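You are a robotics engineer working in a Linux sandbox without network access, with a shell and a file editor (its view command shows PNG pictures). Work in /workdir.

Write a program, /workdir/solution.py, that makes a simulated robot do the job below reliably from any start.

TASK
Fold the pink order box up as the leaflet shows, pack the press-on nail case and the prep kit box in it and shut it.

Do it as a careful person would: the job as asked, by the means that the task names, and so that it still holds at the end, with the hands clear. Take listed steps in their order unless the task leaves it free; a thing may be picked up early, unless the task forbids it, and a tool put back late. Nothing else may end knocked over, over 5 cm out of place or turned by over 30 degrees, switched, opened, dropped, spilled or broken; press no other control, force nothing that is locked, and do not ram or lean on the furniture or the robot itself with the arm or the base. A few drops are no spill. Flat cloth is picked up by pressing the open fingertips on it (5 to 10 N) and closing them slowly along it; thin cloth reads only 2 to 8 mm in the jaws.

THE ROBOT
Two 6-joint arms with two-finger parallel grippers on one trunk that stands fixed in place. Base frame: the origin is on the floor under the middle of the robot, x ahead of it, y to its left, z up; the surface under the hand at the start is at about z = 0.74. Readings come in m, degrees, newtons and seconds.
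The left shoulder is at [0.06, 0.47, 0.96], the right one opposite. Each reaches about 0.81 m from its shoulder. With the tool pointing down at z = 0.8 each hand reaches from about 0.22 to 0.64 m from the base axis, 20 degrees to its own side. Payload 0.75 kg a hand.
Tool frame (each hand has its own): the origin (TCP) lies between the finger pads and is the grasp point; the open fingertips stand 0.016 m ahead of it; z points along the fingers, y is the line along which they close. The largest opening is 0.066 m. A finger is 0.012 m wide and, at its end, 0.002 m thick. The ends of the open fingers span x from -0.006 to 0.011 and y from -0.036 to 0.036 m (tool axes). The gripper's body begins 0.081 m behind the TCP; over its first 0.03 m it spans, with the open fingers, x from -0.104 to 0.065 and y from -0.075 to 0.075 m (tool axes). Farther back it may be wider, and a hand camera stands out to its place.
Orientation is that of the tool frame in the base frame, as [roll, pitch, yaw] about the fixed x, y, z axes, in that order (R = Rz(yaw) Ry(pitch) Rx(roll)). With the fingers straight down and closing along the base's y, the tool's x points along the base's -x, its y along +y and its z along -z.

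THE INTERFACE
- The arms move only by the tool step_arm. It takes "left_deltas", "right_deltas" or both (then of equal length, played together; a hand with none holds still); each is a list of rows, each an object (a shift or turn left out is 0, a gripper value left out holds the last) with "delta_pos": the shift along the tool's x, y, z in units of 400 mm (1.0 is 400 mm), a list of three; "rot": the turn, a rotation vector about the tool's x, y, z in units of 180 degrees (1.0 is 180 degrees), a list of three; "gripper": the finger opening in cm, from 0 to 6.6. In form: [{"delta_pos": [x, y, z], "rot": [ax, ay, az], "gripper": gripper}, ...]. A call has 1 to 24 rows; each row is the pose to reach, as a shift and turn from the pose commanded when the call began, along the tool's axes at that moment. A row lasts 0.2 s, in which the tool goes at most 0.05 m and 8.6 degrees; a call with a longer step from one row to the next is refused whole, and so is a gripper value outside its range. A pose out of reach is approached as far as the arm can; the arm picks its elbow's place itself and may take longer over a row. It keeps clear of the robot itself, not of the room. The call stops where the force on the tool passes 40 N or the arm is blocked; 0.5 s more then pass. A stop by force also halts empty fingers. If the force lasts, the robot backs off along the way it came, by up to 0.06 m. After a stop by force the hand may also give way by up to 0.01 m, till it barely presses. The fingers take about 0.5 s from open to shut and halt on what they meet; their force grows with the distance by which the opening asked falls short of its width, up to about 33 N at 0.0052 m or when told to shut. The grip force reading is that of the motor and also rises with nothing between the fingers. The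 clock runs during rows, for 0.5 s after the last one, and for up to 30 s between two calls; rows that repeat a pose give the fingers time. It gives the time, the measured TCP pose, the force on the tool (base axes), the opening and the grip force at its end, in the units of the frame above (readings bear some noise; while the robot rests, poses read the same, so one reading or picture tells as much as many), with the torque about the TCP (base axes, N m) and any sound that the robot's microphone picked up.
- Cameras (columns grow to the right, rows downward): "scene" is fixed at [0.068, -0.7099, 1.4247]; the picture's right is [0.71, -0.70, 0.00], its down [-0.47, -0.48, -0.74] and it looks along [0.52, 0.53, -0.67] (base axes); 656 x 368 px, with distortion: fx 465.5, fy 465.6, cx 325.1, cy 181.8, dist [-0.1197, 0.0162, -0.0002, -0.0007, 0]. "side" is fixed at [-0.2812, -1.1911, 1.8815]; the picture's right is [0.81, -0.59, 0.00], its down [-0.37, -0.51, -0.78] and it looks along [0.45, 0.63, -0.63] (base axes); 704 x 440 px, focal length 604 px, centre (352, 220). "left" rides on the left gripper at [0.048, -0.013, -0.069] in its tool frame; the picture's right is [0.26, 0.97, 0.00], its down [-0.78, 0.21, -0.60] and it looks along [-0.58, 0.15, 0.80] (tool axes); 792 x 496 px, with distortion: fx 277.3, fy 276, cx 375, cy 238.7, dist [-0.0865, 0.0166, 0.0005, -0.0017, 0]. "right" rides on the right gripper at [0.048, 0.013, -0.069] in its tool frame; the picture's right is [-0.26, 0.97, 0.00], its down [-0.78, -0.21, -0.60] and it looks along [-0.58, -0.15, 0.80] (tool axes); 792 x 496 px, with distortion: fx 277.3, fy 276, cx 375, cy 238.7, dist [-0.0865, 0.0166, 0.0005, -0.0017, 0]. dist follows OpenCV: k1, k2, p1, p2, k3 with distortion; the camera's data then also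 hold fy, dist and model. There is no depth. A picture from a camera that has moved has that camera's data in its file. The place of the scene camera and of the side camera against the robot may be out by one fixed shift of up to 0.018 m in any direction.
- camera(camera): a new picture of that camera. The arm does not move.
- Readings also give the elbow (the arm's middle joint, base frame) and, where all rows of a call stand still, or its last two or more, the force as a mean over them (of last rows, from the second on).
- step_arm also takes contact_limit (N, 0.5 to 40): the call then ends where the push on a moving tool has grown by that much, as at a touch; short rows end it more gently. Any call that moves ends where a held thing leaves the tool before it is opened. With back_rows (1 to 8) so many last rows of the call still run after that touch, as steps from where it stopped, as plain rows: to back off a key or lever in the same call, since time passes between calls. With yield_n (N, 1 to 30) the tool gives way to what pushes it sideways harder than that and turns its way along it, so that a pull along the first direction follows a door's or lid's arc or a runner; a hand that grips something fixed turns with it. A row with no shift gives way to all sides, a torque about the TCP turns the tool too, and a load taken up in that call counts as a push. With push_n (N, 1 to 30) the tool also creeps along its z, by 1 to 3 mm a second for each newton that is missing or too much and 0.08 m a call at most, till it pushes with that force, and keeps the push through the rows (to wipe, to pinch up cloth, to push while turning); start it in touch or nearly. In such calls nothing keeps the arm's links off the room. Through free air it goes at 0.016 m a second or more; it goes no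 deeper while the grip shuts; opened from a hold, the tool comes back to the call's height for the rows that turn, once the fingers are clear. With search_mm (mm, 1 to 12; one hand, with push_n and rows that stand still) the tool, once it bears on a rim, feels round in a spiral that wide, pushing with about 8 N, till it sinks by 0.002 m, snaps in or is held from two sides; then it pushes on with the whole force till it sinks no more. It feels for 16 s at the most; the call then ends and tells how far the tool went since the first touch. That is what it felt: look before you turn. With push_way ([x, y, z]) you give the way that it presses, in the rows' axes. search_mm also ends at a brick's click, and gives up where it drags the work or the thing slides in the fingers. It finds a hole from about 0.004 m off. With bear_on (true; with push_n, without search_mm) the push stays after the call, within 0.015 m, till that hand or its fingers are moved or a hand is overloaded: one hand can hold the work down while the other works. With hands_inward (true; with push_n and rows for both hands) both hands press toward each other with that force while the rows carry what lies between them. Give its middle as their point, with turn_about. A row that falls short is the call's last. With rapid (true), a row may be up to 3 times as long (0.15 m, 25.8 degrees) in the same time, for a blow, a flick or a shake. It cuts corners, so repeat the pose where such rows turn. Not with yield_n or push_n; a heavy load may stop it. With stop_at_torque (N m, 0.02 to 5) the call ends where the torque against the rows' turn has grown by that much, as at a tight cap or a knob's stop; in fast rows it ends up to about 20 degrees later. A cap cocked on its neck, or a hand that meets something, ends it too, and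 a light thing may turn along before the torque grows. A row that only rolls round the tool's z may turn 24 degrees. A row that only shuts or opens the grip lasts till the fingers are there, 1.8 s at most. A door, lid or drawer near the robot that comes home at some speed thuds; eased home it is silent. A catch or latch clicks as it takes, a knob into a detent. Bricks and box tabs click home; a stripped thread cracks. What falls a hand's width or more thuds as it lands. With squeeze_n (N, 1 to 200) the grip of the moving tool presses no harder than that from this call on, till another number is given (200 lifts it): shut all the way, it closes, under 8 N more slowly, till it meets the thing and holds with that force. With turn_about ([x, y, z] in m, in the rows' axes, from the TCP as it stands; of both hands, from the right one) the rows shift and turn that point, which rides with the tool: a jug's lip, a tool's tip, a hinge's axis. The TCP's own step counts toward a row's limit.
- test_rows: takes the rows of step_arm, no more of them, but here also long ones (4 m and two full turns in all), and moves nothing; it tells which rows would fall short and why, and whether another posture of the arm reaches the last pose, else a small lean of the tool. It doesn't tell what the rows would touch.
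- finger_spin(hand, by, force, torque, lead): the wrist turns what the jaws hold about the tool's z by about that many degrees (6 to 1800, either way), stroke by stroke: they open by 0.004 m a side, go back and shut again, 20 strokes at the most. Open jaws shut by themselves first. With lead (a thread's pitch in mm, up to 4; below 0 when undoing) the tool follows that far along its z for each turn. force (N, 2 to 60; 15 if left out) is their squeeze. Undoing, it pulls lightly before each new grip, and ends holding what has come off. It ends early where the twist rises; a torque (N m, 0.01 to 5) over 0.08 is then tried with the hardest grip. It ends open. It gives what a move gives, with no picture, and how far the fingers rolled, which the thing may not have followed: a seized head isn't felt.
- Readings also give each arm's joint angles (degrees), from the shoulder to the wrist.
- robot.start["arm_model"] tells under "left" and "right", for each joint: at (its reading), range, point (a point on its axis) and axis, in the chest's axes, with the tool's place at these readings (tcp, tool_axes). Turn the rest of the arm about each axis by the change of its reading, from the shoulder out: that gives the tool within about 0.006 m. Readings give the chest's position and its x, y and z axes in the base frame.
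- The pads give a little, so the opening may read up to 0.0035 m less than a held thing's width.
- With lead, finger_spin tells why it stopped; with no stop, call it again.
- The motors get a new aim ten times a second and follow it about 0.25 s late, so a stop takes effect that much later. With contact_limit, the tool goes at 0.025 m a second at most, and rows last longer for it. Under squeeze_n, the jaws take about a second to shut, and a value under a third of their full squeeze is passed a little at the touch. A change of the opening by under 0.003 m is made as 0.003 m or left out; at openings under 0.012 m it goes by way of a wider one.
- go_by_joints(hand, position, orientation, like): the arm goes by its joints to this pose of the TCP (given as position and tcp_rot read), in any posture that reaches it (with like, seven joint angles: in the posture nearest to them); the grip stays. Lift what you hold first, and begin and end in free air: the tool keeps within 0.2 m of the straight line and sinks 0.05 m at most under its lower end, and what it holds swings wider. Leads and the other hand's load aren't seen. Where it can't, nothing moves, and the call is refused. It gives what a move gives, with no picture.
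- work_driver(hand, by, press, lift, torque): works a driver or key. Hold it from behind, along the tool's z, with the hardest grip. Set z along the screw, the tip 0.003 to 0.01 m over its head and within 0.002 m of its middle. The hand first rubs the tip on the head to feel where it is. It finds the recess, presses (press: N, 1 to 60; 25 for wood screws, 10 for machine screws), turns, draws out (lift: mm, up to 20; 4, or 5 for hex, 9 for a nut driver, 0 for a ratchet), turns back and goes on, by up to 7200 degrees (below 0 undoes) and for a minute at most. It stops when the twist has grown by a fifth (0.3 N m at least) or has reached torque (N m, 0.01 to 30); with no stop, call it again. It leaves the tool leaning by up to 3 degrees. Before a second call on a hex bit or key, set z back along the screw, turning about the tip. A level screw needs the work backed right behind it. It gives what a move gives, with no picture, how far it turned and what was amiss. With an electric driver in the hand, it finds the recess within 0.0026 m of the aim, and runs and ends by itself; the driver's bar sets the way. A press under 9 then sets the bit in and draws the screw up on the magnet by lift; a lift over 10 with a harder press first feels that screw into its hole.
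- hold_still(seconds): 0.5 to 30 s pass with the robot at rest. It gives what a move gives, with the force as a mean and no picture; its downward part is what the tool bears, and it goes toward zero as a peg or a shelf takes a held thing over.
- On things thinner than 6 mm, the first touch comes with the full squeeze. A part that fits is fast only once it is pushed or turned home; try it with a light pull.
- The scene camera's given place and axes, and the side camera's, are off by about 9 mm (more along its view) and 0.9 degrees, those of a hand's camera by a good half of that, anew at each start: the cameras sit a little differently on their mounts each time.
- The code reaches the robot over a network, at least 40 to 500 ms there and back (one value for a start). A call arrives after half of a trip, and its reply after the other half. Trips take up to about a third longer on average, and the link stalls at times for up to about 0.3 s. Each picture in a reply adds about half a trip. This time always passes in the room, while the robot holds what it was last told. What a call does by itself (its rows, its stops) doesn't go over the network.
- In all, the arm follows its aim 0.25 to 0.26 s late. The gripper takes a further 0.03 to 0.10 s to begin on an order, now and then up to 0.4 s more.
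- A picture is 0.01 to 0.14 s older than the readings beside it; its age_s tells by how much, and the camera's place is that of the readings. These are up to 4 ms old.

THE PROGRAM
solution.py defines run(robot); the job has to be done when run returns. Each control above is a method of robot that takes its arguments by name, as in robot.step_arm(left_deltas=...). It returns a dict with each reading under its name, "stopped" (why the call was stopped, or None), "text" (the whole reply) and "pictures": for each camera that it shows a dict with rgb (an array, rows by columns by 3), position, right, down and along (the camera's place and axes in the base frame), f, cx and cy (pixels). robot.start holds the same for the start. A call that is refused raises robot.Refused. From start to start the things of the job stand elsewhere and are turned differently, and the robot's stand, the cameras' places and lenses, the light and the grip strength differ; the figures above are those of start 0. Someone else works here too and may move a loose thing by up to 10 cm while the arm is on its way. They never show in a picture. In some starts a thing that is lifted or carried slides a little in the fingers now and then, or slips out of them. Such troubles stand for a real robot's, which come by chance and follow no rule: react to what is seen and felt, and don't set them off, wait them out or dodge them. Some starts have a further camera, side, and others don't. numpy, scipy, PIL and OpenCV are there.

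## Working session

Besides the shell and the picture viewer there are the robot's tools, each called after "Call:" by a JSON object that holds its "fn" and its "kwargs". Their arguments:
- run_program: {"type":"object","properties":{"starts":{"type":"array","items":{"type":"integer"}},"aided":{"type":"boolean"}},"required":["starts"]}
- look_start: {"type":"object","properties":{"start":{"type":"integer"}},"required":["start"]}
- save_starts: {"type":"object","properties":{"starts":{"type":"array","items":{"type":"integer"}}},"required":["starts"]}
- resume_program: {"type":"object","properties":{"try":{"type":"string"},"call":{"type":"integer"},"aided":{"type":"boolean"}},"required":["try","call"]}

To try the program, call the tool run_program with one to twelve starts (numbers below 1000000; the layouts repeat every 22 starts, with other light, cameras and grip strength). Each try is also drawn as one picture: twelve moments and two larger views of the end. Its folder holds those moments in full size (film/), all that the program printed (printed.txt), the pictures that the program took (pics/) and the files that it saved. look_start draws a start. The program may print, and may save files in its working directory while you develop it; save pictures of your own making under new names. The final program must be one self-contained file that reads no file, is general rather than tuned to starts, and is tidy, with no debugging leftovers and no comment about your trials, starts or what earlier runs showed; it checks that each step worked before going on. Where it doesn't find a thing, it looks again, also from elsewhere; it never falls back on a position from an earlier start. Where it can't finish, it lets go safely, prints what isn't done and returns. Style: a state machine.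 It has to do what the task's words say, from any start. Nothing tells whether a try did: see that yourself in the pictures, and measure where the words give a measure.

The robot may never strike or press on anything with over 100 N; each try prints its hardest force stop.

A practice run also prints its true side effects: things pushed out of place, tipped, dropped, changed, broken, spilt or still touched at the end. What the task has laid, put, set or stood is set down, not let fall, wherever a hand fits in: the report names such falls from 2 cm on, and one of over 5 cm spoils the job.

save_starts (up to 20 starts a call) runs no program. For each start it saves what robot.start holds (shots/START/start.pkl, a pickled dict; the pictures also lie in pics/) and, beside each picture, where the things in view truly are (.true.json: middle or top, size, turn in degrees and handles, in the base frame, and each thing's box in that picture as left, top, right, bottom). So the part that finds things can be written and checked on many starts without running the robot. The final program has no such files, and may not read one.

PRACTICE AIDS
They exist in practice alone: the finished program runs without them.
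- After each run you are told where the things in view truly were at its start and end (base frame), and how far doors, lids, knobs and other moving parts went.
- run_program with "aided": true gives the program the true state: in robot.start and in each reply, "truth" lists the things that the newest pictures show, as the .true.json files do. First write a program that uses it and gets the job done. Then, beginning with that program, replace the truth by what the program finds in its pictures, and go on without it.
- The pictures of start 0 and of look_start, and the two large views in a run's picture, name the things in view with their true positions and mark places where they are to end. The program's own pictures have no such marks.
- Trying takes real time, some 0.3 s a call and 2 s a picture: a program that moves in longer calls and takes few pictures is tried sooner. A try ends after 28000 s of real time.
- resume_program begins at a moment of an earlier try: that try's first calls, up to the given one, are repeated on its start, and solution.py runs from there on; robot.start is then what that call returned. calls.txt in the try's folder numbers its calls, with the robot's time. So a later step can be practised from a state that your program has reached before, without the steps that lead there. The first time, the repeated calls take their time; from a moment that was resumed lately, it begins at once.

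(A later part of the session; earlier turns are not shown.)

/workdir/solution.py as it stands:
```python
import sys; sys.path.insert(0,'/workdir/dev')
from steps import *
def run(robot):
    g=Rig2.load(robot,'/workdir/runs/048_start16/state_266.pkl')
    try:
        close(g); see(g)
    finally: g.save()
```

```bash
cd /workdir; for k in 019 020 021 022 023 024 025; do echo "== $k"; cat runs/${k}_start16/solution.py | sed -n 4,30p | cut -c1-250; cat runs/${k}_start16/printed.txt | cut -c1-160 | head -14; done; cat runs/048_start16/printed.txt | cut -c1-220; ls runs/*/pics | grep -c png
```

```text
== 019
    g=Rig2.load(robot,'/workdir/runs/006_start16/state_21.pkl'); g.ang={}
    try:
        hold(g,1,0,0.035,30); side(g,-1); park(g,1); tb(g)
        hold(g,-1,0,-0.016,20,150); side(g,1); tb(g); g.pic('side'); g.ckpt('sides')
        ear(g,1,-1); ear(g,1,1); park(g,1); g.pic('side')
    finally: g.save()
hold tip [-0.9 34.8  6.8] err [-0.9 -0.2  0.9] F [ 1.6 -5.3 12.6] box[0, 0, 1] y-88.0 t0
bite right down -2.6 2.2 then 1.4 2.3 box[0, 1, 1] y-88.0 t0
lift tip [  -1.3 -129.2   35.3] err [-1.2  4.6  2.5] F [-0.2 -1.4 -5.9] box[0, 1, 1] y-88.0 t0
drop box[0, 1, 1] y-88.0 t0
under tip [   0.9 -105.3   45.4] err [0.8 2.3 3.5] F [-0.8 -0.8 -4.6] box[0, 1, 1] y-88.0 t0
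== 020
    g=Rig2.load(robot,'/workdir/runs/006_start16/state_21.pkl'); g.ang={}
    try:
        g.pic('side')
        hold(g,1,0.185,0.04,40,F=13,az=70); lift(g,-1,'wingR',(203,-131),(0,1),tilt=25); park(g,1)
        hold(g,-1,0.185,-0.03,35,F=13,az=70); park(g,1,u=0.15); lift(g,1,'wingL',(203,131),(0,-1),tilt=25); park(g,-1)
        park(g,1)
        hold(g,1,0,0.035,30,F=13); lift(g,-1,'sideR',(0,-144),(0,1)); park(g,1); park(g,-1)
        hold(g,-1,0,-0.035,30,F=13); lift(g,1,'sideL',(0,144),(0,-1)); park(g,-1); park(g,1)
    finally: g.save()
hold tip [182.9  38.9   6.3] err [-2.1 -1.1 -0.3] F [ 2.  -3.8 16.8] box[0, 1, 2] y-88.0 t0
wingR r 11 -2.2 z1.3 0.8 z1.3| -0(0.4,0.3) 3(-0.4,-5.1) 4(-2.0,-11.2) 9(-4.7,-14.3) rest 0.0 box[0, -1, 2] y-88.0
Traceback (most recent call last):
  File "solution.py", line 7, in run
    hold(g,1,0.185,0.04,40,F=13,az=70); lift(g,-1,'wingR',(203,-131),(0,1),tilt=25); park(g,1)
                                                                                     ~~~~^^^^^
  File "/workdir/dev/steps.py", line 22, in park
    g.go(**{h:[at([p[0],p[1]+s*0.01,max(p[2],0.085)],R),at([u,s*v,z],O(s,35,45))]})
    ~~~~^^^^^^^^^^^^^^^^^^^^^^^^^^^^^^^^^^^^^^^^^^^^^^^^^^^^^^^^^^^^^^^^^^^^^^^^^^^
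  File "/workdir/dev/rig.py", line 92, in go
== 021
    g=Rig2.load(robot,'/workdir/runs/006_start16/state_21.pkl'); g.ang={}
    try:
        g.pic('side')
        hold(g,1,0,0.035,30,F=13); side(g,-1); park(g,1); tb(g)
        hold(g,-1,0,-0.016,20,150,F=13); side(g,1); tb(g); g.pic('side'); g.ckpt('sides')
        ear(g,1,-1); ear(g,1,1); park(g,1); g.pic('side')
    finally: g.save()
hold tip [ 0.4 34.8  6.7] err [ 0.4 -0.2  0.8] F [ 3.4 -7.4 16.4] box[0, 0, 1] y-88.0 t0
sideR r -4.4 z2.3 1.5 z2.4| 11(1.3,-0.4) 22(1.9,1.2) 26(1.6,0.2) rest 7.5 box[0, 1, 1] y-88.0
under tip [   1.  -108.6   43.2] err [ 1.  -1.3 -0.2] F [ 1.2 -3.4 -7.7] box[0, 1, 1] y-88.0 t0 rs=64
over tip [  2.1 -51.4  35.3] err [ 2.1 -0.5  1.9] F [ -7.4 -10.7   8.4] box[0, 1, 1] y-88.0 t0 rbe=-8 rfe=-8 rs=139
rest box[0, 1, 1] y-88.0 t0 rs=83
hold tip [  0.2 -15.2   6.2] err [0.2 0.8 1.1] F [ 6.9  9.1 15.9] box[0, 0, 1] y-88.0 t0 rs=83
sideL l -6.1 z2.1 2.1 z2.4| 7(1.4,-4.1) 0(8.1,4.7) 0(7.1,1.0) rest 0.0 box[0, -1, 1] y-88.0
under tip [ -2.7 108.7  41.1] err [-2.8  1.3 -2.2] F [-0.4  0.7 -3.9] box[0, -2, 1] y-88.0 t0 rs=83
ckpt sides 49 t 122.5
ear box[0, 0, 1] y-88.0 t0 rs=83
 rest box[0, 0, 1] y-88.0 t0 rs=83
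ear box[0, 0, 1] y-88.0 t0 rs=83
 rest box[-1, 0, 1] y-88.0 t0 rs=83
== 022
    g=Rig2.load(robot,'/workdir/runs/021_start16/state_49.pkl')
    try:
        side(g,1,dwell=28); tb(g); g.pic('side'); g.ckpt('sides')
        if angle(g,'left side')<60: return
        ear(g,1,-1); ear(g,1,1); park(g,1); g.pic('side'); g.ckpt('lears')
    finally: g.save()
sideL l -7.1 z2.2 1.7 z2.4| 5(0.7,-6.7) 0(9.2,7.0) 0(11.0,1.4) rest 0.0 box[0, 0, 1] y-88.0
under tip [ -2.5 108.7  41.4] err [-2.5  1.4 -2. ] F [-1.4  1.4 -4.5] box[0, -1, 1] y-88.0 t0 ls=1 rs=83
ckpt sides 59 t 144.4
== 023
    g=Rig2.load(robot,'/workdir/runs/021_start16/state_49.pkl')
    try:
        s=1;h='left'; R=O(s,20,90); y=s*0.015; e=np.array([0,0.144,0]); n=np.array([0,-1.,0]); tb(g); A=g.arm[h]
        P=lambda d,z: at(e+n*d+[0,0,z],R,y)
        g.go(**{h:[P(-0.03,0.07),P(-0.015,0.02),P(-0.008,0.008)]},grip={h:0.03},hold=1)
        g.go(**{h:P(-0.007,-0.002)},dp=0.004,hold=1,free=False); z0=g.tip(h,y)[2]
        M,J,_,_=A.kin.fk(A.q,True); Jt=J[:3]+np.cross(J[3:].T,M[:3,:3]@TIP).T; print('C',(Jt@np.diag(1/KP)@Jt.T*1000).round(2).tolist(),np.degrees(A.fr),np.degrees(A.bias))
        g.go(**{h:P(0.010,z0)},dp=0.004,hold=1,free=False); g.pic(h)
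        for z in np.arange(4,31,2.5)/1000:
            g.go(**{h:P(0.011,z0+z)},hold=1,free=False); a=angle(g,'left side'); t=g.tip(h,y)
            print(round(z*1000),a,1000*(t-e-[0,0,z0]),'slip',round(1000*(t[2]-z0)-57.5*np.sin(np.radians(a)),1),A.F,np.degrees(A.qd-A.q)[[0,1,2,4]].round(2).tolist(),g.truth().split(' t')[0])
            if abs(z-0.014)<1e-4: g.pic(h)
    finally: g.save()
C [[1.42, -0.04, 0.52], [-0.04, 1.12, -0.71], [0.52, -0.71, 1.06]] [0.2 1.  0.5 0.1 0.3 0.1] [-0.  -0.4  0.1  0.   0.   0. ]
4 0.5 [ 0.9 -1.7  0.4] slip -0.1 [-3.7 12.8 -4.1] [0.63, -0.08, -0.47, -0.81] box[0, 0, 1] y-88.0
6 0.7 [ 0.9 -1.7  0.6] slip -0.1 [-3.7 11.4 -3.6] [0.62, -0.41, -0.42, -0.6] box[0, 0, 1] y-88.0
9 0.7 [ 1.  -1.5  0.5] slip -0.2 [-1.   8.9 -6.2] [0.64, -0.76, -0.43, -0.29] box[0, 0, 1] y-88.0
12 3.4 [ 0.7 -1.5  3. ] slip -0.4 [-0.9  8.5 -6.4] [0.6, -0.75, -0.45, -0.31] box[0, 0, 1] y-88.0
14 5.2 [ 0.9 -1.7  4.8] slip -0.4 [-0.5  9.7 -5.7] [0.61, -0.86, -0.39, -0.25] box[0, 0, 1] y-88.0
16 8.3 [ 0.7 -1.8  8. ] slip -0.3 [ 0.7  9.5 -7.2] [0.61, -0.78, -0.36, -0.42] box[0, 0, 1] y-88.0
19 10.8 [ 0.7 -2.2 10.5] slip -0.3 [ 0.3  5.6 -7.7] [0.61, -0.8, -0.35, -0.38] box[0, 0, 1] y-88.0
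22 0.0 [-1.3 -8.6 19.1] slip 19.1 [-0.6  1.7 -4.6] [-0.01, -0.2, -0.1, -0.32] box[0, 0, 1] y-88.0
24 0.0 [ -1.1 -10.1  22.4] slip 22.4 [ 0.3  0.6 -6.1] [-0.06, -0.15, -0.06, -0.09] box[0, 0, 1] y-88.0
26 0.0 [ -1.1 -10.8  25.3] slip 25.3 [ 1.3 -0.8 -4.1] [-0.08, -0.13, -0.04, -0.02] box[0, 0, 1] y-88.0
29 0.0 [ -1.5 -10.3  27.7] slip 27.7 [ 0.3  0.9 -5. ] [-0.07, -0.12, -0.05, -0.18] box[0, 0, 1] y-88.0
== 024
    h=H[s]; R=O(s,tilt,90,az); y=s*w/2; e=np.array([u,0.144*s,0]); n=np.array([0,-1.*s,0]); tb(g); A=g.arm[h]; nm=NAME['side'+h[0].upper()]
    P=lambda d,z: at(e+n*d+[0,0,z],R,y)
    g.go(**{h:[P(-0.015,0.03),P(-0.008,0.008)]},grip={h:w},hold=1)
    g.go(**{h:P(-0.007,-0.002)},dp=0.004,hold=1,free=False); z0=g.tip(h,y)[2]
    g.go(**{h:P(p,z0)},dp=0.004,hold=1,free=False); o=[]; t=g.tip(h,y); o.append(f'z0 {z0*1000:.1f} d {(t-e)@n*1000:.1f} z {t[2]*1000:.1f}|')
    for z in np.arange(9,zm+0.1,3)/1000:
        g.go(**{h:P(p,z0+z)},dp=0.003,free=False); a=angle(g,nm); t=g.tip(h,y); sl=1000*(t[2]-z0)-57.5*np.sin(np.radians(a))
        o.append(f'{a:.0f}({sl:.1f},{(t-e)@n*1000:.1f})')
        if sl>4: break
    g.go(**{h:[P(-0.003,t[2]),P(-0.015,t[2])]},dp=0.006,free=False)
    print(tilt,p,*o,'rest',angle(g,nm),g.truth().split(' t')[0]); return z0,angle(g,nm)
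def run(robot):
    g=Rig2.load(robot,'/workdir/runs/021_start16/state_49.pkl')
    try:
        for tilt,p in((20,0.007),(8,0.011),(20,0.016),(8,0.016)):
            z0,a=trial(g,1,tilt,p,zm=24+p*500)
    finally: g.save()
20 0.007 z0 2.2 d 0.9 z 2.3| 4(-0.2,1.2) 6(-0.3,0.9) 0(9.8,2.2) rest 0.1 box[0, 0, 1] y-88.0
8 0.011 z0 1.8 d 2.1 z 1.6| 1(-0.3,1.7) 4(-0.2,1.8) 7(-0.4,1.9) 10(-0.6,2.1) 0(17.9,7.6) rest 0.0 box[0, 0, 1] y-88.0
20 0.016 z0 2.3 d 3.7 z 2.7| 0(0.2,2.9) 2(-0.1,2.6) 5(-0.0,2.6) 8(-0.2,2.8) 11(-0.2,3.4) 15(-0.3,4.2) 0(24.6,13.5) rest 0.1 box[0, -1, 1] y-88.0
8 0.016 z0 1.9 d 2.9 z 1.7| 0(-0.4,2.1) 0(-0.4,2.0) 4(-0.5,2.0) 7(-0.5,2.0) 11(-0.8,2.6) 14(-0.8,3.0) 18(-0.5,3.8) 2(24.1,12.2) rest 2.4 box[0, -1, 1] y-89.0
== 025
    g=Rig2.load(robot,'/workdir/runs/021_start16/state_49.pkl')
    try:
        side(g,1); g.ckpt('sides')
        if angle(g,'left side')<60 and g.r: return
        ear(g,1,-1); ear(g,1,1); g.ckpt('left ears'); g.pic('side')
    finally: g.save()
sideL l -7.6 z1.8 1.7 z1.7| 9(1.2,-2.6) 14(-0.0,-6.0) 19(-1.2,-6.7) rest 2.9 box[0, -2, 1] y-88.0
under tip [ -0.2 112.2  38.2] err [-0.2  4.7 -4.8] F [ 0.2  5.  -5. ] box[0, -2, 1] y-88.0 t0 ls=55 rs=83
over tip [ 1.2 54.6 32.3] err [ 1.2  3.6 -0.7] F [-5.1 13.3  7.3] box[0, -2, 1] y-88.0 t0 lbe=-6 lfe=-6 ls=138 rs=83
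rest box[0, -2, 1] y-88.0 t0 ls=83 rs=83
ckpt sides 62 t 170.6
ear box[0, -2, 1] y-88.0 t0 ls=83 rs=83
 rest box[0, -2, 1] y-88.0 t0 ls=83 rs=83
ear box[0, -2, 1] y-88.0 t0 ls=83 rs=83
 rest box[0, -2, 1] y-88.0 t0 ls=83 rs=83
ckpt left ears 70 t 199.3
pinch 0.0023 8/8/7
90/14/-2
2/0/98
rest box[-1, 0, 2] y-180.0 t0 bw=16 fw=90 iw=100 lbe=86 lf=55 ls=90 rbe=87 rs=90 wt=80
turned box[0, 1, 1] y-90.0 t0 bw=15 fw=90 iw=99 lbe=86 ls=90 rbe=87 rs=90 wt=80
over box[2, -5, 16] y-89.0 t13 bw=12 fw=90 iw=99 lbe=85 lf=54 llw=153 ls=90 rbe=87 rlw=1 rs=90 wt=80 [-11.9   9.8   5.1]
rest box[-1, -5, 1] y-89.0 t0 bw=12 fw=90 iw=99 lbe=85 lf=54 llw=92 ls=90 rbe=87 rlw=1 rs=90 wt=80
over box[0, 4, 15] y-90.0 t12 bw=12 fw=90 iw=99 lbe=85 lf=54 llw=92 ls=90 rbe=86 rlw=157 rs=90 wt=80 [-10.   -9.7   5.9]
rest box[-2, 4, 1] y-90.0 t0 bw=12 fw=90 iw=99 lbe=85 lf=54 llw=92 ls=90 rbe=86 rlw=94 rs=90 wt=80
ckpt wings 232 t 717.9
grip 0.0513
press-on nail case [-22.   2.  11.] -90.0 box[0, -1, 1] y-90.0 t0
grip 0.0414
prep kit box [32.  1. 11.] -90.0 box[0, 0, 1] y-90.0 t0
ckpt packed 253 t 761.3
up 90/7/54
rest box[-2, -2, 1] y-180.0 t0 bw=42 fw=90 iw=100 lbe=86 lf=54 llw=92 ls=90 rbe=87 rlw=94 rs=90 wt=81
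ckpt raised 266 t 799.2
[-0.5  1.3  1.4] 43/1/72/92/94 box[0, 0, 1] y-180.0 t0 
[-0.7  2.8  2.9] 90/14/65/92/94 box[0, 0, 1] y-180.0 t0 
stop 90/14/65 box[1, 0, 1] y-180.0 t0
[-0.   2.1  3.9] 90/30/66/92/94 box[1, 0, 1] y180.0 t0 
[-0.7  1.5  3.3] 90/43/66/92/94 box[2, -1, 1] y180.0 t0 
[-1.2  1.5  2.9] 90/54/66/92/94 box[2, -1, 1] y180.0 t0 
ckpt vee 275 t 819.3
[-0.3 -0.4 -1.3] [ 0.2  0.6 -0. ] 90/57/55/92/94 box[4, -2, 1] y-179.0 t0 
[-4.7  4.9 17.1] [ 0.1  0.3 -0.4] 90/70/62/92/94 box[3, 0, 1] y-179.0 t0 
[-4.9  5.6 15.1] [1.3 0.2 0.1] 90/81/55/92/94 box[3, 0, 1] y-179.0 t0 
[-5.2  5.8 14.9] [0.7 0.8 0.5] 90/82/54/92/94 box[3, 0, 1] y-179.0 t0 
[-5.7  5.5 14.9] [ 1.  -0.4  0.6] 90/82/54/92/94 box[3, 0, 1] y-179.0 t0 
[-5.2  5.9 15.1] [ 1.  -0.   1.3] 90/82/54/92/94 box[3, 0, 1] y-179.0 t0 
[-5.7  6.  15. ] [ 1.1 -0.2  0.9] 89/83/53/92/94 box[3, 0, 1] y-179.0 t0 
[-4.6  6.4 14.6] [ 2.8 -1.1  3.5] 87/87/42/92/94 box[3, 0, 1] y-179.0 t0 
[-5.9  6.3 14.4] [-0.5 -1.3  1.3] 87/87/41/92/94 box[3, 0, 1] y-179.0 t0 
ckpt tucked 288 t 839.1
[-7.2  6.6 14. ] [ 0.7 -0.   3.2] 87/87/41/92/94 box[3, 0, 1] y-179.0 t0 
[-6.4  6.6 13.5] [ 0.7 -0.   3.2] 87/87/41/92/94 box[3, 0, 3] y-179.0 t1 
[-5.8  6.7 12.7] [ 0.7 -0.   3.2] 87/87/41/92/94 box[4, 0, 5] y-179.0 t3 
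[-7.7  6.7 12.8] [ 0.7 -0.   3.2] 87/87/41/92/94 box[4, 0, 1] y-179.0 t0 

70/55/44/92/94
69/55/45/92/94
69/55/45/92/94
235
```

```bash
cd /workdir; ls runs/048_start16/pics/*.png runs/034_start16/pics/*.png | xargs -n1 basename | tr '\n' ' '; cat dev/mont.py; python3 dev/mont.py 2 1.0 $(ls runs/048_start16/pics/*scene.png | head -3) $(ls runs/048_start16/pics/*left.png | head -1) shots/10/pics/*scene.png shots/14/pics/*side.png
```

```text
179_side.png 239_side.png 260_scene.png 261_side.png 283_scene.png 284_side.png 293_left.png 294_scene.png 295_side.png 303_left.png 304_scene.png 305_side.png 317_scene.png 318_side.png 339_scene.png 340_side.png 348_scene.png 349_side.png 353_scene.png 354_side.png import sys,glob
from PIL import Image,ImageDraw
def mont(files,cols,scale,out='/workdir/v.png',crop=None,rot=0):
    ims=[Image.open(f).convert('RGB') for f in files]
    if crop: ims=[i.crop(crop) for i in ims]
    if rot: ims=[i.rotate(rot) for i in ims]
    w=int(max(i.size[0] for i in ims)*scale);h=int(max(i.size[1] for i in ims)*scale)
    W=Image.new('RGB',(w*cols,h*((len(ims)+cols-1)//cols)))
    for k,(i,f) in enumerate(zip(ims,files)):
        i=i.resize((int(i.size[0]*scale),int(i.size[1]*scale)),Image.LANCZOS); ImageDraw.Draw(i).text((3,3),f.split('/')[-1],fill=(255,255,0))
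        W.paste(i,((k%cols)*w,(k//cols)*h))
    W.save(out)
if __name__=='__main__': mont(sys.argv[3:],int(sys.argv[1]),float(sys.argv[2]))
```

View /workdir/v.png

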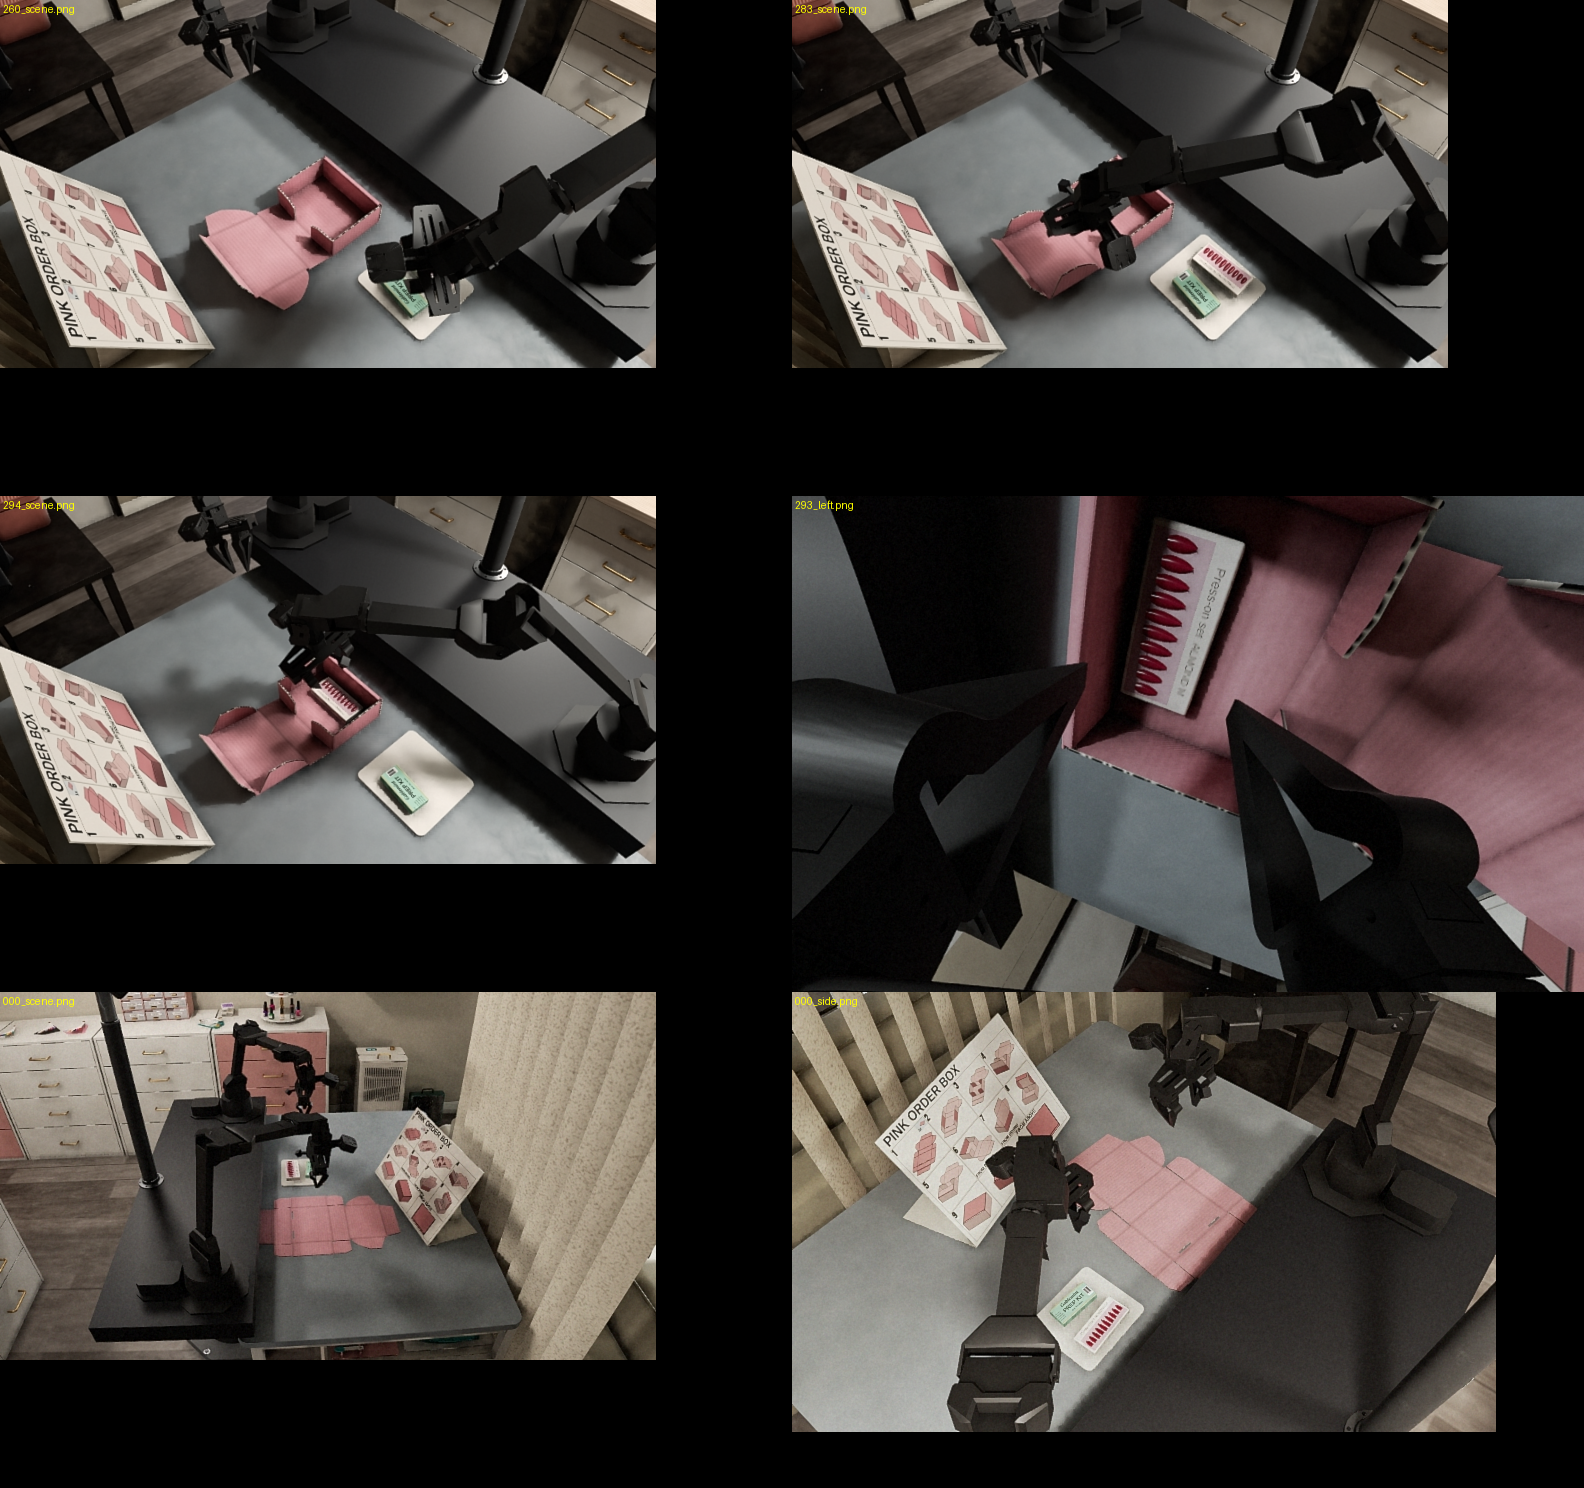

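```bash
cd /workdir; ls runs/006_start16/pics/*.png runs/037_start16/pics/*.png runs/038_start16/pics/*.png| xargs -n1 basename | tr '\n' ' '; python3 dev/mont.py 2 1.0 $(ls runs/006_start16/pics/*left.png | sed -n '2p;4p') $(ls runs/037_start16/pics/*right.png | tail -1) shots/16/pics/000_left.png runs/048_start16/pics/303_left.png shots/3/pics/000_left.png
```

```text
000_left.png 000_right.png 000_scene.png 000_side.png 004_left.png 006_left.png 009_left.png 011_left.png 014_left.png 016_right.png 019_right.png 021_right.png 024_right.png 026_right.png 037_right.png 043_right.png 044_left.png 229_side.png 234_right.png 236_right.png 230_side.png 233_side.png 234_scene.png 240_left.png 
```

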